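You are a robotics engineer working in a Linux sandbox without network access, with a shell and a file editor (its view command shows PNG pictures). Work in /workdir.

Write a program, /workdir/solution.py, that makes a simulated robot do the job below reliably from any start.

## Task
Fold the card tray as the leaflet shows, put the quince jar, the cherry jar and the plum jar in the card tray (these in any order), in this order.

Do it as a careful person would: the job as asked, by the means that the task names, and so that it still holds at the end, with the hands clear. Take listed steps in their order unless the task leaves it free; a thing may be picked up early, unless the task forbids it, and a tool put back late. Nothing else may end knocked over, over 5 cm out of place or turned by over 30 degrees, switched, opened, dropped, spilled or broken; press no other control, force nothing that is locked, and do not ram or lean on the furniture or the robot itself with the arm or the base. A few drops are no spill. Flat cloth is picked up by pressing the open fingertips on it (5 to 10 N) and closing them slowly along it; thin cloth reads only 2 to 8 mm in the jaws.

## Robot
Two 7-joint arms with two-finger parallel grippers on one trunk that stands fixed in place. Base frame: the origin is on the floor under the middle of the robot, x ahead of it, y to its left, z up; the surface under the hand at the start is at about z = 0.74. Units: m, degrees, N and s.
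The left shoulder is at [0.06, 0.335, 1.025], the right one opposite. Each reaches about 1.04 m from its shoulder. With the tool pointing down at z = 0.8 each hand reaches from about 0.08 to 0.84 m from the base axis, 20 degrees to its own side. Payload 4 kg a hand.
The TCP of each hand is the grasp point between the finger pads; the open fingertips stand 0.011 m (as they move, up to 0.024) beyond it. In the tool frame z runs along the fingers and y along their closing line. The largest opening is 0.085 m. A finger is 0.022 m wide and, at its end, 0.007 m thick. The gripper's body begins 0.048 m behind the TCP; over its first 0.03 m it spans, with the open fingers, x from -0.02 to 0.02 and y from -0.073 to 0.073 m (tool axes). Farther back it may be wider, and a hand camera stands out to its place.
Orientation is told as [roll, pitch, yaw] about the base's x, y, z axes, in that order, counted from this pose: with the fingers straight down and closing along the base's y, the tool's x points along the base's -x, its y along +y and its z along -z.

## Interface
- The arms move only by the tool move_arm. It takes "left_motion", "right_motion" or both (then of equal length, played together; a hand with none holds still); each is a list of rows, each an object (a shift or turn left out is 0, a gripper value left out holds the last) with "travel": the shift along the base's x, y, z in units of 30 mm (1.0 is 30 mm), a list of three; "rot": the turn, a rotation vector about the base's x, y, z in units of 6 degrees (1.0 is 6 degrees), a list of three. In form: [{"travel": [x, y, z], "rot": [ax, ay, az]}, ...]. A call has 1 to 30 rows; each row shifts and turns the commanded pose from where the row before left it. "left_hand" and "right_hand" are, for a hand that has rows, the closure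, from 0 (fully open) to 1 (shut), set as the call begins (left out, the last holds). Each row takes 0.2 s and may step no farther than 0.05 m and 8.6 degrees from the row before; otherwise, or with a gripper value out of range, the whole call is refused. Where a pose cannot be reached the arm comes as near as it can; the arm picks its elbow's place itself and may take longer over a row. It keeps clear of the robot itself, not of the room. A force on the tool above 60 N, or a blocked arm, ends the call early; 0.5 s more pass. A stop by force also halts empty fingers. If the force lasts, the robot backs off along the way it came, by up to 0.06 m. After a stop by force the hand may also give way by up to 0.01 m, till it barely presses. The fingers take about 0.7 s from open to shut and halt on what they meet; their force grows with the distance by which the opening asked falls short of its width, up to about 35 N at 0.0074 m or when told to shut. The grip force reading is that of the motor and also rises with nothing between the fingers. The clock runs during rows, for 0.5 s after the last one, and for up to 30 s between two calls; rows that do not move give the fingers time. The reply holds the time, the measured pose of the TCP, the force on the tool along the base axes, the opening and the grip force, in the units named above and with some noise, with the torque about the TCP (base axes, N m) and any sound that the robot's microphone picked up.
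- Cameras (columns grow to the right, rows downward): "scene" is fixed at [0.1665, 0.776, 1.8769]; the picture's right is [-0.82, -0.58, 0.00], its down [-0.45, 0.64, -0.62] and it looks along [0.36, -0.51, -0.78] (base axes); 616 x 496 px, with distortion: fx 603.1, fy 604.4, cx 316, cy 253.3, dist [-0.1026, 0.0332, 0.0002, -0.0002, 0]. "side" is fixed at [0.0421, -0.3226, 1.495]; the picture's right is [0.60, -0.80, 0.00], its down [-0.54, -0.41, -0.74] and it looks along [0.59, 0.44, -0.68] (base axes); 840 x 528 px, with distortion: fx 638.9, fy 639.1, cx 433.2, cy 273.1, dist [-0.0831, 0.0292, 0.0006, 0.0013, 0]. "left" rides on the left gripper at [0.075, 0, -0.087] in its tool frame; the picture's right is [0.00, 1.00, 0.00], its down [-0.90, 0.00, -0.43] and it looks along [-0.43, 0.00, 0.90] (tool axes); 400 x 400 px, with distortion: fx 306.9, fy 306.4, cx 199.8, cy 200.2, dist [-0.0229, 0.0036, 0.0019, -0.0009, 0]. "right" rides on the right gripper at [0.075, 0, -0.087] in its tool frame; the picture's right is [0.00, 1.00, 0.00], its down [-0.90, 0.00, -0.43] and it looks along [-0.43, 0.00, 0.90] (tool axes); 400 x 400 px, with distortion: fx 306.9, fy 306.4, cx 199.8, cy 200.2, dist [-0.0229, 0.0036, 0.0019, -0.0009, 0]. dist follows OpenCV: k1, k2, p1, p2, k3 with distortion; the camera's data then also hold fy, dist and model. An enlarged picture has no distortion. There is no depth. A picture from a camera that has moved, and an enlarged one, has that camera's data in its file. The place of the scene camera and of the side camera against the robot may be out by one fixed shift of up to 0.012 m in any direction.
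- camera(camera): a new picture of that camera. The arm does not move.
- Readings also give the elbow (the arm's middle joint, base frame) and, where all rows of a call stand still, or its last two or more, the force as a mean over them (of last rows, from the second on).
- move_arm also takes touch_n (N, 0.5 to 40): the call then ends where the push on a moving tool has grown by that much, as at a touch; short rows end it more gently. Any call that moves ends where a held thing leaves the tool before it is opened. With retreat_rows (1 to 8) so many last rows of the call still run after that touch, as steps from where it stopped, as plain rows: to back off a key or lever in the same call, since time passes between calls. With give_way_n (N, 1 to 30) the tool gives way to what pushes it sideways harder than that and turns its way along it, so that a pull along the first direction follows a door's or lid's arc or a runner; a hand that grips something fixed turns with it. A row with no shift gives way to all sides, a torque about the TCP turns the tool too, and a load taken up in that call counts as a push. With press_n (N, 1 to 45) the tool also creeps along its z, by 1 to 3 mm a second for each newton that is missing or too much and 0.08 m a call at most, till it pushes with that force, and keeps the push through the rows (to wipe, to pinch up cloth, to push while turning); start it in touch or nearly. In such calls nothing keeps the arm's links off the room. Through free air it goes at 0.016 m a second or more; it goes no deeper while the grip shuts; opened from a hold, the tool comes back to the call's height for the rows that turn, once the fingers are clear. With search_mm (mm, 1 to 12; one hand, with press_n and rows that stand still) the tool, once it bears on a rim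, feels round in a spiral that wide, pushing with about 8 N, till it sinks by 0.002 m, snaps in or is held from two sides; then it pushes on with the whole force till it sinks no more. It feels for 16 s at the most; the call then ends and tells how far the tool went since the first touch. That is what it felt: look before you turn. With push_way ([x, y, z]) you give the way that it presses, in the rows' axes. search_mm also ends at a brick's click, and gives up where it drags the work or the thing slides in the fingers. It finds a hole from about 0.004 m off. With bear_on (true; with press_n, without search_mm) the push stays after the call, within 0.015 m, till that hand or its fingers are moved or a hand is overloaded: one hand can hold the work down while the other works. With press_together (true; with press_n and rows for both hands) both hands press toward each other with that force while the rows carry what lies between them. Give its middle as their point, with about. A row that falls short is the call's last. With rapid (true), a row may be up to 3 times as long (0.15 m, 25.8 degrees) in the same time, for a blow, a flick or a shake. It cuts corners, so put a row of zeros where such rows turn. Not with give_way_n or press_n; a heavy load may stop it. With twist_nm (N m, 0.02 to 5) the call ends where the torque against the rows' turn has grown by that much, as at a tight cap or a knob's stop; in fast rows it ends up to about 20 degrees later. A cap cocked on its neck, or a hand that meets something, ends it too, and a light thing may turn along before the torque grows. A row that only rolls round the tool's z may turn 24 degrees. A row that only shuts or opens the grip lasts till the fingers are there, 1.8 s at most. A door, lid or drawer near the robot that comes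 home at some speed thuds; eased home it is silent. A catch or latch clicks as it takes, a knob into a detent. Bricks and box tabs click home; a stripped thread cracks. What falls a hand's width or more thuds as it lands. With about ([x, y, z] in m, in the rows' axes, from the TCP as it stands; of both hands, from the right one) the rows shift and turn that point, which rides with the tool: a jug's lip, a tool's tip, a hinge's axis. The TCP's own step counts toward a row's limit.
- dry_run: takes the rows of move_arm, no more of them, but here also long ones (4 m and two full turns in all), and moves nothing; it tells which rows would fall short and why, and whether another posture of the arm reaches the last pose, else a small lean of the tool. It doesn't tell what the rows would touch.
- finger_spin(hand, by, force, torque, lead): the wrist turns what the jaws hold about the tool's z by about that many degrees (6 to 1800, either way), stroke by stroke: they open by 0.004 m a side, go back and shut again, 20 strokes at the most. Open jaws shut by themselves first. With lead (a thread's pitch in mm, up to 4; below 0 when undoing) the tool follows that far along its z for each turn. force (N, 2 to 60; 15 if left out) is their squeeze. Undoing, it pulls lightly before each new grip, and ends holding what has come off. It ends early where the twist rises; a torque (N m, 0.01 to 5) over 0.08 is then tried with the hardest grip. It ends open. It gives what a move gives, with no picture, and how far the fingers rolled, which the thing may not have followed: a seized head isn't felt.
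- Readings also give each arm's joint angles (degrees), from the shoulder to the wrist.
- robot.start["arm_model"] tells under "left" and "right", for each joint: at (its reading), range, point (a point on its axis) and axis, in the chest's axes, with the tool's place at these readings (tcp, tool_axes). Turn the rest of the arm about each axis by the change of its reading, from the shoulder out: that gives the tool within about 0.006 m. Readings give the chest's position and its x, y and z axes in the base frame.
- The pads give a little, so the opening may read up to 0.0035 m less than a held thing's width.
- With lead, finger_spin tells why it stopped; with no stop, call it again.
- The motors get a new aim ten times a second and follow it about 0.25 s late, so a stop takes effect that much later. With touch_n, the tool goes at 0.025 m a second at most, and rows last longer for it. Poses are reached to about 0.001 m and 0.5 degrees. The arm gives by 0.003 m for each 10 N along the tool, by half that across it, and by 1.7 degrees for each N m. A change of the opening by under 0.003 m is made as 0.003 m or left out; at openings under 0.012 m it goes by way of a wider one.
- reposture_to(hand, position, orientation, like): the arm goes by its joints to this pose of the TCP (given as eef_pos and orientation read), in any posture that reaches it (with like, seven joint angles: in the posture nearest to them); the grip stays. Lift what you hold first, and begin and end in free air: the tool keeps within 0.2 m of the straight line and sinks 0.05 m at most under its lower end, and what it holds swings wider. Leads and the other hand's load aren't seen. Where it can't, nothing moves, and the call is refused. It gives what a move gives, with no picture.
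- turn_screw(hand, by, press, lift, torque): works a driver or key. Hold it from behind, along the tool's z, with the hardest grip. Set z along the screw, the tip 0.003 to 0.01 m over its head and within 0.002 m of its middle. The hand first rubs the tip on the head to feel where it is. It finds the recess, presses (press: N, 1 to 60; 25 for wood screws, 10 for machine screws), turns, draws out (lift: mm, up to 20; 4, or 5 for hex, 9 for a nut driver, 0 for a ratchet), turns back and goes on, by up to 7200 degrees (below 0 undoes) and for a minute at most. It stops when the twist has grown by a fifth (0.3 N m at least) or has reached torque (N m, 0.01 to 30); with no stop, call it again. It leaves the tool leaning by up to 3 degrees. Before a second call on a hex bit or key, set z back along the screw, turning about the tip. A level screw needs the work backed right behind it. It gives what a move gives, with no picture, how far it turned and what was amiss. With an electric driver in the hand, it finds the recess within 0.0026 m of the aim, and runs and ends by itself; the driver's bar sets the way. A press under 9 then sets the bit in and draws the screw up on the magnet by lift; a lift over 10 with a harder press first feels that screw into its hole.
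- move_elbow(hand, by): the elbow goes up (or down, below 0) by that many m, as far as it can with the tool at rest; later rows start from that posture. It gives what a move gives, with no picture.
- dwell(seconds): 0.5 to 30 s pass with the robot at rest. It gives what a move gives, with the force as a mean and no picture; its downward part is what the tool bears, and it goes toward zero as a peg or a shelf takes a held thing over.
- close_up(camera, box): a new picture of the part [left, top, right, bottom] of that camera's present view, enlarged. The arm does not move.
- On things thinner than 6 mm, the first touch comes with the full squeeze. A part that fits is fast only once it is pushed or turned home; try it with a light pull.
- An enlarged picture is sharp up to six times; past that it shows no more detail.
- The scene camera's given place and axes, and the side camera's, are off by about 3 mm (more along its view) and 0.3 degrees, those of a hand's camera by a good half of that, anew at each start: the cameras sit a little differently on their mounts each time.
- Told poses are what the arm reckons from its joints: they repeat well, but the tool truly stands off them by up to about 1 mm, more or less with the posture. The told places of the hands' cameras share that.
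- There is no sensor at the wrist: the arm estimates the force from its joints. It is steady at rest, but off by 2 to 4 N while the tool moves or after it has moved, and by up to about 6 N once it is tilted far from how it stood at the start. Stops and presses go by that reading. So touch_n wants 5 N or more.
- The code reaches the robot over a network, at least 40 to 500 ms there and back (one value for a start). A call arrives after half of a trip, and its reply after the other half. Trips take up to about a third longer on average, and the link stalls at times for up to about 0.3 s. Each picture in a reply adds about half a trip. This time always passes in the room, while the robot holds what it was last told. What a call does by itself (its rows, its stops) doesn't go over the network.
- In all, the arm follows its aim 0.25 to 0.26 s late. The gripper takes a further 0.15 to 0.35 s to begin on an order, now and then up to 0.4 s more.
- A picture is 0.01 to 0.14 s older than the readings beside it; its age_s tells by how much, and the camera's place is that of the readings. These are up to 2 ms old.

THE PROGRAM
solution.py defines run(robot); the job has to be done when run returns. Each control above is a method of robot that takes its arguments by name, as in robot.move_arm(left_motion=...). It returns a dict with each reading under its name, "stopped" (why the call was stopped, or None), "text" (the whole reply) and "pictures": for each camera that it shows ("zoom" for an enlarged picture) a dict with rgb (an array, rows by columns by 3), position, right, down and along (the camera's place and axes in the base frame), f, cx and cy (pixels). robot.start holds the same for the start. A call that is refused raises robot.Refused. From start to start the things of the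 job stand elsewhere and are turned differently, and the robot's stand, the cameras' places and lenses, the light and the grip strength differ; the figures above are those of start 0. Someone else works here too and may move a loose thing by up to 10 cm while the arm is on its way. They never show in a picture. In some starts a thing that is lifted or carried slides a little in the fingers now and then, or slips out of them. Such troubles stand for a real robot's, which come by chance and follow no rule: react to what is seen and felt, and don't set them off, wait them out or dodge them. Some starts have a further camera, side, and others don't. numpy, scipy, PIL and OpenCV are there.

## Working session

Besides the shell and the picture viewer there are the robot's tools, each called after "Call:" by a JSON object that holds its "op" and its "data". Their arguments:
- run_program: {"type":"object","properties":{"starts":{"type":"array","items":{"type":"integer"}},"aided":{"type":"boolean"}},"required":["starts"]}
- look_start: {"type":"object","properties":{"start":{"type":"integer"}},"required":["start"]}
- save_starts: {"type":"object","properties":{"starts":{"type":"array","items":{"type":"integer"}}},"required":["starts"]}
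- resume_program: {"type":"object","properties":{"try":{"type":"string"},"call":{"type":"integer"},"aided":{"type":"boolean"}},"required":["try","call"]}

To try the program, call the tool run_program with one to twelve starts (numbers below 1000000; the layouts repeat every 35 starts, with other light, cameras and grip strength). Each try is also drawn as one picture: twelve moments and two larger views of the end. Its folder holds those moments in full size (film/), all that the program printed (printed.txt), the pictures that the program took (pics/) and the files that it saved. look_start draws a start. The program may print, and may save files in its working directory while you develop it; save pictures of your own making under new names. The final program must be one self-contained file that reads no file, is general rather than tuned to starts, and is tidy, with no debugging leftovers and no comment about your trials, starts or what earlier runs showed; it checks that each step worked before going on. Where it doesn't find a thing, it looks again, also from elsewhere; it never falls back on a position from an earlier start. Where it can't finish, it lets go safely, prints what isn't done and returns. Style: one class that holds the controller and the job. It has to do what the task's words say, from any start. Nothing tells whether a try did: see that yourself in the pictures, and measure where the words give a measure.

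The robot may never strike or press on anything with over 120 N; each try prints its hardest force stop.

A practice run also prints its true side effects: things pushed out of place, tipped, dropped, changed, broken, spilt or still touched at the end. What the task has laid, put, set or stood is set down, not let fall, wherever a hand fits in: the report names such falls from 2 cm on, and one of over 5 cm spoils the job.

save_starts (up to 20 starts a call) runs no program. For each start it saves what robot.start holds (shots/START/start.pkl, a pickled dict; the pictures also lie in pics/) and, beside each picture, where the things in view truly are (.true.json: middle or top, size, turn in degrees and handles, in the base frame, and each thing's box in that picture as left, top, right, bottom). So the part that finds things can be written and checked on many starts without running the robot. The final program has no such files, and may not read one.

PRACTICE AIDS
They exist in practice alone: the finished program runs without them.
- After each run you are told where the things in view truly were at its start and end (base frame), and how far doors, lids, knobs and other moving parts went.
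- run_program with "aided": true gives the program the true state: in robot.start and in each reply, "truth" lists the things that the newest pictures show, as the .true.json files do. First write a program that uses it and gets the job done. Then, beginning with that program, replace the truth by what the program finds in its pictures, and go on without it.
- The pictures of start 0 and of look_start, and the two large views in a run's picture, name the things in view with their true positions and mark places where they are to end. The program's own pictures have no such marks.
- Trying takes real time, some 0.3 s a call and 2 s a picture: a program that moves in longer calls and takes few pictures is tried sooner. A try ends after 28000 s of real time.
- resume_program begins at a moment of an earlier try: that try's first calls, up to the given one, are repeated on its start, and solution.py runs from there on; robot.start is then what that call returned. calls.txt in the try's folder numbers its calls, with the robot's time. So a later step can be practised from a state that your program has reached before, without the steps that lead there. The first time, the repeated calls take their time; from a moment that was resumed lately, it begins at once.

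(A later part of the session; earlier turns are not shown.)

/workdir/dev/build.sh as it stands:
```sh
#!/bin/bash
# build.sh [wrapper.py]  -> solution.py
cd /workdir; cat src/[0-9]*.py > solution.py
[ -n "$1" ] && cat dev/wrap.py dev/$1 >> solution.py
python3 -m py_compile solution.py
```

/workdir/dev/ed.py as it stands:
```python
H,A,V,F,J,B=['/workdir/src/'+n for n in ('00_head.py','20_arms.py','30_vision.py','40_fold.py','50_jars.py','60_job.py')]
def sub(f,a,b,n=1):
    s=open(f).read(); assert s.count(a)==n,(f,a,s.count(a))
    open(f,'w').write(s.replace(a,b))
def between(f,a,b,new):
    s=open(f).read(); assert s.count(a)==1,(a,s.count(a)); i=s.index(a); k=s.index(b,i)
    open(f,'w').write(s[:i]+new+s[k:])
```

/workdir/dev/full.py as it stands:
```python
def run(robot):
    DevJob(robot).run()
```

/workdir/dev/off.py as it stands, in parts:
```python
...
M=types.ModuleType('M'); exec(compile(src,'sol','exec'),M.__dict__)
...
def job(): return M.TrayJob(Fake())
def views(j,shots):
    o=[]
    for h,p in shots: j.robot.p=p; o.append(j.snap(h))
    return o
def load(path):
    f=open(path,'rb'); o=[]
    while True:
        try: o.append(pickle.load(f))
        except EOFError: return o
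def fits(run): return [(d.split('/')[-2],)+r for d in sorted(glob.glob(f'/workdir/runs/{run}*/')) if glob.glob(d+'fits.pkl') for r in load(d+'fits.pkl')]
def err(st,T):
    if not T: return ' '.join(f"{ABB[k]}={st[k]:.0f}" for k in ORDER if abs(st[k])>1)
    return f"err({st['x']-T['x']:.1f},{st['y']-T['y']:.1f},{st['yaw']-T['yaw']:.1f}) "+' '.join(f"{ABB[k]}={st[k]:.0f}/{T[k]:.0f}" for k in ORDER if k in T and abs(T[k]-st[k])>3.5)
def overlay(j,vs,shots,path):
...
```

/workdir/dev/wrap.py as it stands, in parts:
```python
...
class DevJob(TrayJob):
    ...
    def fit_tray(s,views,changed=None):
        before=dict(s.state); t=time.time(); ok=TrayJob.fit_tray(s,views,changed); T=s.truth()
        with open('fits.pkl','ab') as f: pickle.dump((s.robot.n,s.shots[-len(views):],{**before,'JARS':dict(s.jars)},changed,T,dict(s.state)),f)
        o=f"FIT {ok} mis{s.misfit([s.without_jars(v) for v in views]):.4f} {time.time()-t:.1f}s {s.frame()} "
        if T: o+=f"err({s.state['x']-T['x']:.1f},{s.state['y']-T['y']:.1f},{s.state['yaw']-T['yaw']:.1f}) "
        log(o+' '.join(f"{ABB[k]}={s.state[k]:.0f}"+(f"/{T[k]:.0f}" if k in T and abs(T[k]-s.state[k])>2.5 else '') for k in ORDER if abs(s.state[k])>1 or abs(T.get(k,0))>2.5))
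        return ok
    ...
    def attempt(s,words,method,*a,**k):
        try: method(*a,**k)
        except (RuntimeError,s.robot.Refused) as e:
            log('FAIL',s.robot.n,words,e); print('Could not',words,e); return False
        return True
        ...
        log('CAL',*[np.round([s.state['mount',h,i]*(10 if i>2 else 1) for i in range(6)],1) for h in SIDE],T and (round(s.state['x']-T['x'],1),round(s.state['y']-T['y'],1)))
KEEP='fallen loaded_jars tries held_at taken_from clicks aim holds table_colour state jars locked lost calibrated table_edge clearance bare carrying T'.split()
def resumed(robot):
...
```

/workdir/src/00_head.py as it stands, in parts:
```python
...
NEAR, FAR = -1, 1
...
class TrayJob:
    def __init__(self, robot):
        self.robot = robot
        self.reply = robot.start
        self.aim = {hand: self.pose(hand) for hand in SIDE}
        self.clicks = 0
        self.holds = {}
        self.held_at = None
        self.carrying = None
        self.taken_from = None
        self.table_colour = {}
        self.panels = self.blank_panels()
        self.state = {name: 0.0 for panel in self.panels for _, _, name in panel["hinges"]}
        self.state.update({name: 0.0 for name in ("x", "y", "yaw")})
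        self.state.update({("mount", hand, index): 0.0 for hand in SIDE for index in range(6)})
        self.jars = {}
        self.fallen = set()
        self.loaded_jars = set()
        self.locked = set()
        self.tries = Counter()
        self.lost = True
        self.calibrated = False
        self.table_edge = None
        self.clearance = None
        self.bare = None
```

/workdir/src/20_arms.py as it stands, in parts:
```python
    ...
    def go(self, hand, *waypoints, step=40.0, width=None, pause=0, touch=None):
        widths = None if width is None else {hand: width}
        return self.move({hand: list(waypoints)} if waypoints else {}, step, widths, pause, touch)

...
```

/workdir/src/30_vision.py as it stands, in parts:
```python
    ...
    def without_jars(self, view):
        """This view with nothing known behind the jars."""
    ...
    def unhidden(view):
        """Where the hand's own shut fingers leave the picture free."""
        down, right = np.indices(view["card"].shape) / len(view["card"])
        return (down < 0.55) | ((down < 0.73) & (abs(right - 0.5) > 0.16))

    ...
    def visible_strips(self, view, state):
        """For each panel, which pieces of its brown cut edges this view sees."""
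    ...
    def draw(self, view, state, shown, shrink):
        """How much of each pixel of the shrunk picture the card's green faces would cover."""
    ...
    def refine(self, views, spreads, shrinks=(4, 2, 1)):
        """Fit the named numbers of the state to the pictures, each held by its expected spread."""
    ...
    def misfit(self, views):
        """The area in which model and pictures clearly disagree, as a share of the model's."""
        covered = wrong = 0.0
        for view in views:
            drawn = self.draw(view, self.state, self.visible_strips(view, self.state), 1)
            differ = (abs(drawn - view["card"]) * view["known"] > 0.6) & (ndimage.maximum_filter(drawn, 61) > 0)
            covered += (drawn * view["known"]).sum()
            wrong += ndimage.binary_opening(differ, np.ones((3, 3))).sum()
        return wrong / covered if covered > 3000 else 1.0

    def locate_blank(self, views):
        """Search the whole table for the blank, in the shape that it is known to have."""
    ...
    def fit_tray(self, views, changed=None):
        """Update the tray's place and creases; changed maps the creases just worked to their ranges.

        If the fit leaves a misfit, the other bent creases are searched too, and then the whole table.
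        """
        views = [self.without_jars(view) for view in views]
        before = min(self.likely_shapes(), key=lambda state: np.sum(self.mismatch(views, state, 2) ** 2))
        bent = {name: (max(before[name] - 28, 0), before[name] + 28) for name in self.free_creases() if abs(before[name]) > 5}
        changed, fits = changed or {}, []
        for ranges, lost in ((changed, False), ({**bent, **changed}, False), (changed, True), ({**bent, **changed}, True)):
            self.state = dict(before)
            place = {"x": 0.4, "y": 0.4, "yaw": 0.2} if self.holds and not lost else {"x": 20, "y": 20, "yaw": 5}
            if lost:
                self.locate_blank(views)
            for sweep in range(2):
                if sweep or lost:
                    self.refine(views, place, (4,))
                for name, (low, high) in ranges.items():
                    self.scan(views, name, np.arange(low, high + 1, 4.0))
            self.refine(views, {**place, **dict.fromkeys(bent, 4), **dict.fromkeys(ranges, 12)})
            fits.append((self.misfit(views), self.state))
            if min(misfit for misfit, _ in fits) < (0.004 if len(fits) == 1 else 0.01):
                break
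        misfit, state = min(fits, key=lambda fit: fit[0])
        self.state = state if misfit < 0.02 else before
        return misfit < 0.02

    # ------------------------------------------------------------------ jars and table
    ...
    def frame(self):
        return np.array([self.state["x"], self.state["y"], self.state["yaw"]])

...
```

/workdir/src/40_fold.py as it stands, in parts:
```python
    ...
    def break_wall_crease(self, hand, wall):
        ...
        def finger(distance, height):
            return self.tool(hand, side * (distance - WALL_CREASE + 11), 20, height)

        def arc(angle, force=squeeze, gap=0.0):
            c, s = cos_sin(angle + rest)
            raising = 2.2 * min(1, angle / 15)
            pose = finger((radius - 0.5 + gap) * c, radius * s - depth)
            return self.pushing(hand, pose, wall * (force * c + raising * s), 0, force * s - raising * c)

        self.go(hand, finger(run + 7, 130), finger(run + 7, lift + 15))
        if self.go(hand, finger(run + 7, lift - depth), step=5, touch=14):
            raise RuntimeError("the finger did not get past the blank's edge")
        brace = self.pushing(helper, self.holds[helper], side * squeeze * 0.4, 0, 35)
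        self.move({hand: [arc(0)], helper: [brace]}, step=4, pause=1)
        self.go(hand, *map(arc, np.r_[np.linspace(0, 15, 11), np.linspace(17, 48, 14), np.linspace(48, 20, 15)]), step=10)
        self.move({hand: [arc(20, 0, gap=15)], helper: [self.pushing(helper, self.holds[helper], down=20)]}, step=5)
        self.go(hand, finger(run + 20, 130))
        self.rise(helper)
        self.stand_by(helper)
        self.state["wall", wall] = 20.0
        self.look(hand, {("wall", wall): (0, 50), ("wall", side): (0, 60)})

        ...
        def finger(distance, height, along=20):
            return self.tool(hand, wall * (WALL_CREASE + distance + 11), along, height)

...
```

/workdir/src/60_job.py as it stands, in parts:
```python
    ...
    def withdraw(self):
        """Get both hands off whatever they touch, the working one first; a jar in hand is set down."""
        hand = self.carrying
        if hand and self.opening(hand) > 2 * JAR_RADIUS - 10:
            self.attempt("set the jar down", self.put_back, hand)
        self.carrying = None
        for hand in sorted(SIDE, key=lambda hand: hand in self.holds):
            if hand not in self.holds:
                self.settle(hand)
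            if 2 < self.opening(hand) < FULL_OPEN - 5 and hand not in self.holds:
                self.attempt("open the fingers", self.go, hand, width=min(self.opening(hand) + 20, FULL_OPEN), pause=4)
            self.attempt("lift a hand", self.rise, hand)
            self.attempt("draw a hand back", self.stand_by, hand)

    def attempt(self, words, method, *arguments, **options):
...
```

```bash
cd /workdir; grep -E "^(FIT|STEP|FAIL|CAL|MOVED)" runs/078_start54/log.txt | head -20 | cut -c1-220; ls runs/078_start54/pics | head -30
```

```text
STEP 0 t=0/0 look the table over edge None 
FIT False mis1.0000 1.4s [0. 0. 0.] err(-586.0,79.0,12.0) 
FIT False mis1.0000 2.7s [0. 0. 0.] err(-586.0,79.0,12.0) 
FIT False mis1.0000 3.8s [0. 0. 0.] err(-586.0,79.0,12.0) 
FAIL 29 look the table over the table's edge or the blank is not to be found
FAIL 30 draw a hand back the left hand fell short of a pose
FAIL 31 draw a hand back the right hand fell short of a pose
STEP 31 t=47/82 look the table over edge None q[618.1 378.4] c[ 491.4 -468.1] p[ 718.3 -288 ]
FIT False mis1.0000 1.4s [0. 0. 0.] err(-586.0,79.0,12.0) 
FIT False mis1.0000 2.6s [0. 0. 0.] err(-586.0,79.0,12.0) 
FIT False mis1.0000 3.8s [0. 0. 0.] err(-586.0,79.0,12.0) 
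FAIL 62 look the table over the table's edge or the blank is not to be found
FAIL 63 draw a hand back the left hand fell short of a pose
FAIL 64 draw a hand back the right hand fell short of a pose
STEP 64 t=105/182 look the table over edge None q[615.7 378.5] c[ 491.8 -468.2] p[ 718.2 -288 ]
FIT False mis1.0000 1.8s [0. 0. 0.] err(-586.0,79.0,12.0) 
FIT False mis1.0000 3.3s [0. 0. 0.] err(-586.0,79.0,12.0) 
FIT False mis1.0000 3.7s [0. 0. 0.] err(-586.0,79.0,12.0) 
FAIL 95 look the table over the table's edge or the blank is not to be found
FAIL 96 draw a hand back the left hand fell short of a pose
000_left.json
000_left.png
000_right.json
000_right.png
000_scene.json
000_scene.png
000_side.json
000_side.png
005_left.json
005_left.png
006_right.json
006_right.png
008_left.json
008_left.png
009_right.json
009_right.png
012_left.json
012_left.png
013_right.json
013_right.png
015_left.json
015_left.png
016_right.json
016_right.png
019_left.json
019_left.png
020_right.json
020_right.png
022_left.json
022_left.png
```

```bash
cd /workdir/dev; cat > e34.py <<'E'
from off import *
j=job()
name,n,shots,before,changed,T,after=fits('078_start54')[0]
j.jars=before.pop('JARS',{}); j.state=dict(before); j.state.update(x=T['x'],y=T['y'],yaw=T['yaw'])
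vs=views(j,shots); print(j.table_colour)
overlay(j,vs[:4],shots[:4],'/workdir/view/a.png')
for v in vs[:4]:
    d=j.draw(v,j.state,j.visible_strips(v,j.state),1)>0.99
    d&=j.unhidden(v)
    if d.sum()>100: print(v['hand'],np.round(np.percentile(v['colour'][d],[5,50,95],axis=0),2).tolist())
j=job()
F=fits('078_start53')
for name,n,shots,before,changed,T,after in F:
    if 335<n<345:
        j.jars=before.pop('JARS',{}); j.state=dict(after); vs=views(j,shots); print(n,j.table_colour); overlay(j,vs,shots,'/workdir/view/b.png')
E
python3 e34.py
```

```text
{'left': array([-0.1, -0.3,  5.3], dtype=float32), 'right': array([-0.1, -0.3,  5.3], dtype=float32)}
left [[0.5, 0.12, -0.4], [0.55, 0.14, -0.34], [0.59, 0.16, -0.28]]
right [[0.48, 0.12, -0.36], [0.54, 0.15, -0.29], [0.58, 0.17, -0.23]]
left [[0.46, 0.13, -0.39], [0.54, 0.15, -0.31], [0.58, 0.16, -0.26]]
right [[0.46, 0.13, -0.37], [0.54, 0.15, -0.27], [0.58, 0.17, -0.21]]
343 {'right': array([-0.1, -0.4,  5. ], dtype=float32)}
```

View /workdir/view/a.png

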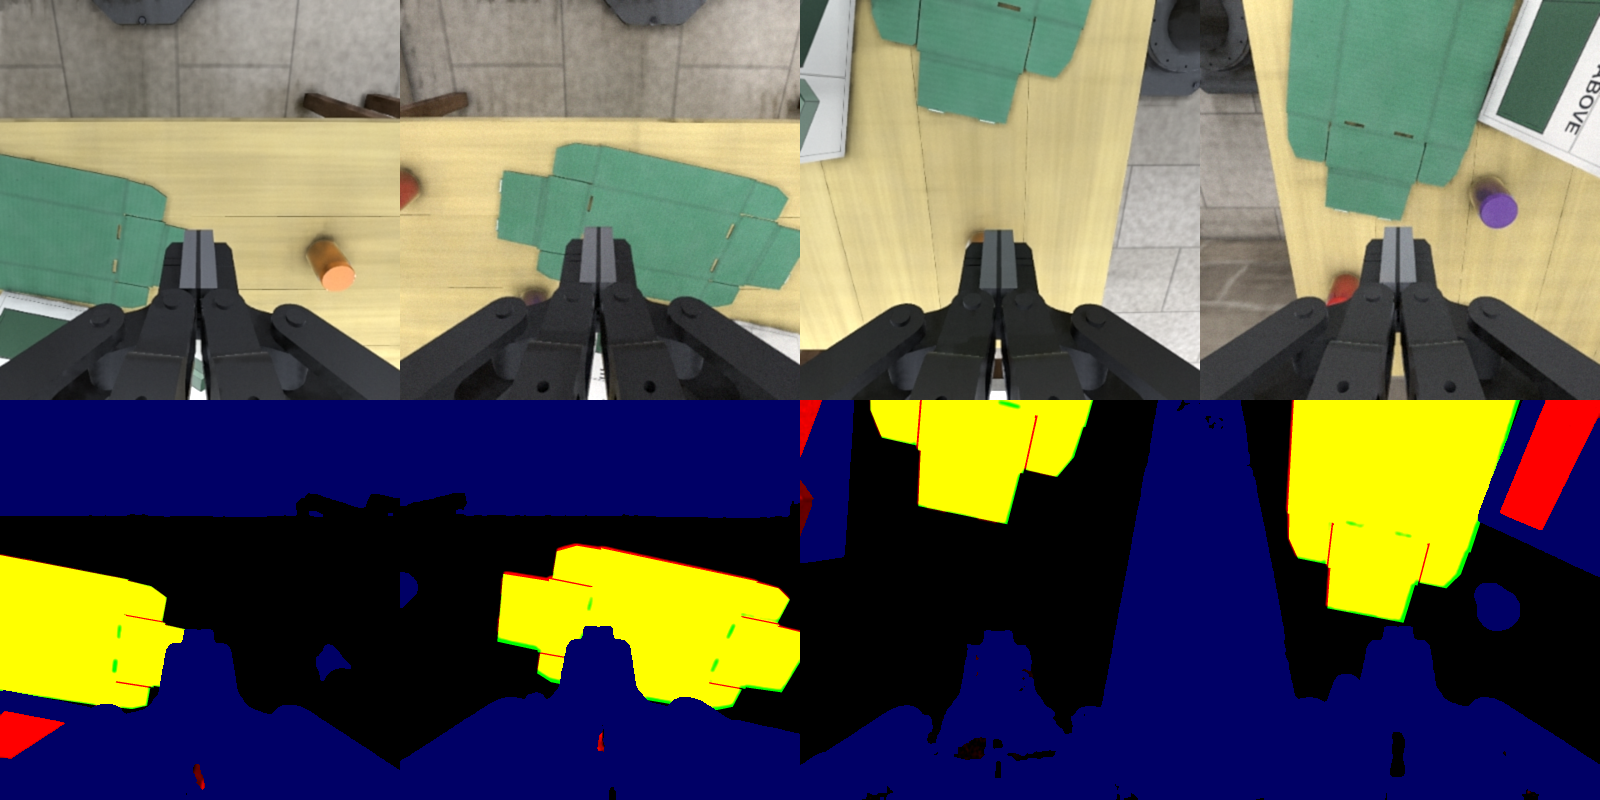

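View /workdir/view/b.png

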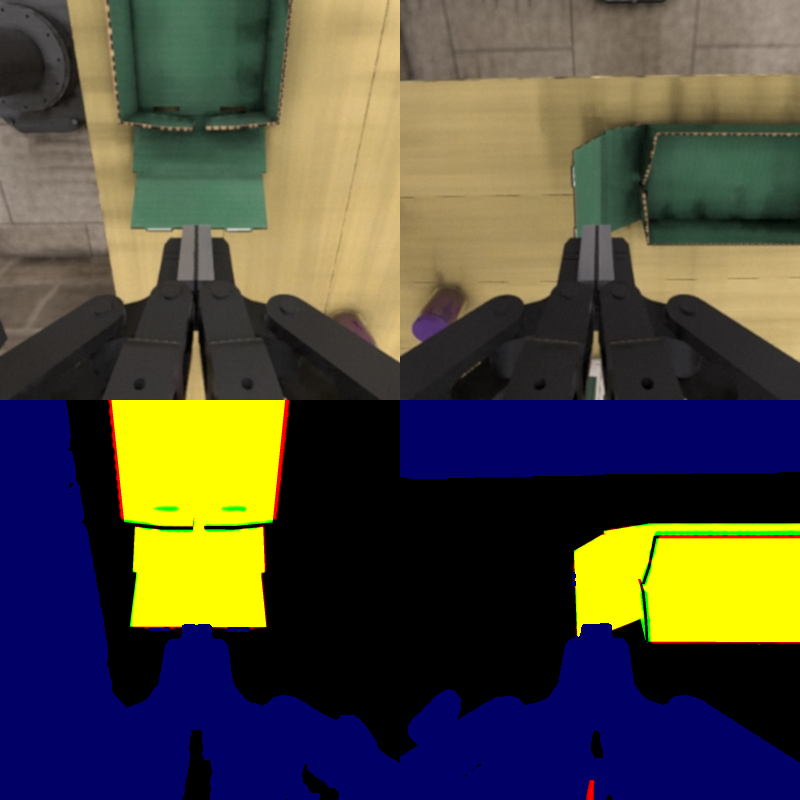

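```bash
cd /workdir/dev; cat > e35.py <<'E'
from off import *
j=job()
name,n,shots,before,changed,T,after=fits('078_start54')[0]
j.jars=before.pop('JARS',{}); j.state=dict(before)
vs=[j.without_jars(v) for v in views(j,shots)]
j.locate_blank(vs); print(j.frame(),T['x'],T['y'],T['yaw'])
j.refine(vs,{"x": 20, "y": 20, "yaw": 5}); print(j.frame(),j.misfit(vs),[round(j.misfit([v]),3) for v in vs])
overlay(j,vs[2:],shots[2:],'/workdir/view/a.png')
spreads = {("mount", hand, index): 2.0 if index < 3 else 0.2 for hand in M.SIDE for index in range(6)}
j.refine(vs,{"x": 20, "y": 20, "yaw": 5,**spreads}); print(j.frame(),j.misfit(vs),[round(j.misfit([v]),3) for v in vs],[round(j.state[k],2) for k in spreads])
E
python3 e35.py; cd ..; for r in runs/0[567]*/log.txt; do grep -m1 "^FIT" $r | cut -c1-30; done | sort | uniq -c | sort -k4 | tail -12
```

```text
[584. -80. -12.] 586.0 -79.0 -12.0
[584.1 -78.  -12.7] 0.025962510829786185 [np.float64(0.04), np.float64(0.002), np.float64(0.003), np.float64(0.051), 1.0, np.float64(0.0)]
[585.1 -78.9 -12.4] 0.023950694205655185 [np.float64(0.039), np.float64(0.001), np.float64(0.003), np.float64(0.047), 1.0, np.float64(0.0)] [np.float64(3.23), np.float64(-0.51), np.float64(-0.65), np.float64(0.14), np.float64(0.29), np.float64(-0.04), np.float64(3.17), np.float64(0.37), np.float64(-2.99), np.float64(0.31), np.float64(0.24), np.float64(-0.11)]
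      1 FIT True mis0.0038 0.9s [647. 
      1 FIT True mis0.0038 1.3s [648.6
      1 FIT True mis0.0043 1.8s [622.1
      1 FIT True mis0.0043 2.4s [622.1
      1 FIT True mis0.0051 2.1s [518.3
      1 FIT True mis0.0051 6.8s [518.1
      1 FIT True mis0.0053 1.7s [612.8
      1 FIT True mis0.0053 3.2s [679.1
      1 FIT True mis0.0071 17.2s [567.
      1 FIT True mis0.0076 6.0s [519.8
      1 FIT True mis0.0079 2.0s [547.6
      1 FIT False mis1.0000 1.4s [0. 0
```

```bash
cd /workdir; cat > /tmp/p.py <<'E'
import sys; sys.path.insert(0,'dev')
from ed import *
sub(V,'''        """The area in which model and pictures clearly disagree, as a share of the model's."""
''','''        """The area in which model and pictures clearly disagree, as a share of the model's.

        Green patches that lie apart from the model, like the print on the leaflet, don't count.
        """
''')
sub(V,'''            differ = (abs(drawn - view["card"]) * view["known"] > 0.6) & (ndimage.maximum_filter(drawn, 61) > 0)
''','''            joined = ndimage.binary_propagation(drawn > 0, mask=(drawn > 0) | (view["card"] * view["known"] > 0.6))
            differ = (abs(drawn - view["card"]) * view["known"] > 0.6) & joined & (ndimage.maximum_filter(drawn, 61) > 0)
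''')
sub(V,'''        If the fit leaves a misfit, the other bent creases are searched too, and then the whole table.
''','''        If the fit leaves a misfit, the other bent creases are searched too, and then the whole table.
        Each time that even this fails, the best fit is allowed a little more misfit from then on.
''')
sub(V,'''        changed, fits = changed or {}, []
''','''        play = {("wall", wall): 2 for wall in (NEAR, FAR) if self.locked}
        changed, fits = changed or {}, []
''')
sub(V,'''{**place, **dict.fromkeys(bent, 4),''','''{**place, **play, **dict.fromkeys(bent, 4),''')
sub(V,'''        self.state = state if misfit < 0.02 else before
        return misfit < 0.02
''','''        if misfit > self.allowed_misfit:
            self.state, self.allowed_misfit = before, min(self.allowed_misfit + 0.005, 0.05)
            return False
        self.state = state
        return True
''')
sub(H,'''        self.tries = Counter()
''','''        self.tries = Counter()
        self.allowed_misfit = 0.02
''')
sub(F,'''self.go(hand, finger(run + 7, 130), finger(run + 7, lift + 15))''','''self.go(hand, finger(run - 20, 130), finger(run + 7, lift + 40), finger(run + 7, lift + 15))''')
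sub(F,'''        self.go(hand, finger(run + 20, 130))
''','''        self.go(hand, finger(run + 5, 115), finger(run - 30, 150))
''')
sub(B,'''            self.attempt("draw a hand back", self.stand_by, hand)
''','''            if self.table_edge is not None:
                self.attempt("draw a hand back", self.stand_by, hand)
''')
E
python3 /tmp/p.py; sed -i "s/^KEEP='fallen/KEEP='allowed_misfit fallen/" dev/wrap.py; cd dev; cat > e36.py <<'E'
from off import *
j=job()
name,n,shots,before,changed,T,after=fits('078_start54')[0]
j.jars=before.pop('JARS',{}); j.state=dict(before)
vs=views(j,shots); t=time.time(); print(j.fit_tray(vs),j.misfit([j.without_jars(v) for v in vs]),err(j.state,T),time.time()-t)
for run in ('078_start53','078_start52','078_start56'):
  j=job(); st=load(f'/workdir/runs/{run}/state.pkl')
  for name,n,shots,before,changed,T,after in fits(run):
    s=[d for m,w,d in st if m<=n][-1]
    if not s['locked'] or (run[-1]=='3' and n>350): continue
    j.jars=before.pop('JARS',{}); j.state=dict(before); j.locked=s['locked']; j.holds=s['holds'] if len(shots)<5 else {}; j.allowed_misfit=0.02
    vs=views(j,shots); t=time.time(); ok=j.fit_tray(vs,changed); m=j.misfit([j.without_jars(v) for v in vs]); s1=j.state; j.state=after
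    print(run,n,ok,'%.4f/%.4f'%(m,j.misfit([j.without_jars(v) for v in vs])),err(s1,T),'was',err(after,T)[:22],'W %.0f/%.0f %.0f/%.0f'%(s1['wall',-1],T['wall',-1],s1['wall',1],T['wall',1]))
E
python3 e36.py
```

```text
True 0.0015364423894466165 err(-1.9,1.0,-0.6)  1.0064599514007568
078_start53 314 True 0.0030/0.1195 err(1.7,0.4,-0.0)  was err(2.1,-1.1,0.5) RNE= W 86/87 89/88
078_start53 318 True 0.0031/0.1255 err(1.9,0.9,-0.0)  was err(2.1,-1.1,0.5) RNE= W 86/87 89/88
078_start53 335 True 0.0050/0.0181 err(1.7,-0.4,-0.1) RT=6/1 was err(0.6,-0.6,0.2) RT=6 W 86/87 89/88
078_start53 343 True 0.0031/0.0254 err(1.3,1.4,0.2) RT=6/1 RI=19/25 was err(0.6,-0.6,0.2) RT=6 W 87/87 88/88
078_start53 347 True 0.0020/0.0211 err(0.8,1.2,0.1) RT=7/1 RI=19/25 was err(-0.4,-0.6,0.2) RT= W 86/87 89/88
078_start52 326 True 0.0031/0.0031 err(1.6,1.1,0.6) RT=-2/2 was err(0.9,1.1,0.7) RT=-2 W 89/90 90/90
078_start52 345 True 0.0048/0.0045 err(1.5,0.7,0.7) RT=45/51 RI=29/24 was err(1.0,0.2,0.6)  W 89/90 90/90
078_start52 369 True 0.0074/0.0015 err(1.2,-0.1,0.1) RNE=82/90 RFE=80/90 LT=90/95 LI=90/85 RT=90/80 RI=90/99 was err(0.5,1.5,-0.1) RFE= W 89/90 91/90
078_start52 394 True 0.0000/0.0000 err(1.9,0.4,0.1) LT=90/94 LI=90/85 RT=90/95 RI=90/85 was err(0.6,0.4,0.0) LT=90 W 88/90 91/90
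078_start52 412 True 0.0000/0.0000 err(1.3,-0.0,0.5) LT=90/94 LI=90/85 RT=90/95 RI=90/85 was err(0.0,0.4,0.5) LT=90 W 88/90 91/90
078_start52 430 True 0.0000/0.0000 err(2.1,0.4,-0.1) LT=90/94 LI=90/85 RT=90/95 RI=90/85 was err(0.5,0.4,-0.1) LT=9 W 88/90 92/90
078_start56 297 True 0.0026/0.0054 err(1.7,-0.3,0.3) LT=90/95 LI=90/85 was err(1.4,-0.3,0.3) LT=9 W 88/89 89/89
078_start56 316 True 0.0039/0.0041 err(1.7,-0.0,0.3) LT=90/95 LI=90/85 was err(1.5,-0.3,0.2) LT=9 W 89/89 89/89
078_start56 341 True 0.0052/0.0007 err(2.6,0.3,0.9) RNE=81/90 RFE=79/90 LT=90/95 LI=90/85 RT=88/82 RI=88/98 was err(2.2,1.7,0.7) RFE=7 W 89/89 90/89
078_start56 367 True 0.0000/0.0000 err(2.3,0.4,0.8) LT=90/94 LI=90/85 RT=90/95 RI=90/85 was err(1.7,0.4,0.7) LT=90 W 89/89 90/89
078_start56 385 True 0.0000/0.0000 err(2.8,-0.4,1.0) LT=90/94 LI=90/85 RT=90/95 RI=90/85 was err(1.6,-0.4,1.1) LT=9 W 88/89 91/89
078_start56 404 True 0.0003/0.0000 err(2.3,0.3,0.9) LT=90/94 LI=90/85 RT=90/95 RI=90/85 was err(1.9,0.3,0.6) LT=90 W 89/89 90/89
```

```bash
cd /workdir; dev/build.sh full.py
```

```text
(no output)
```

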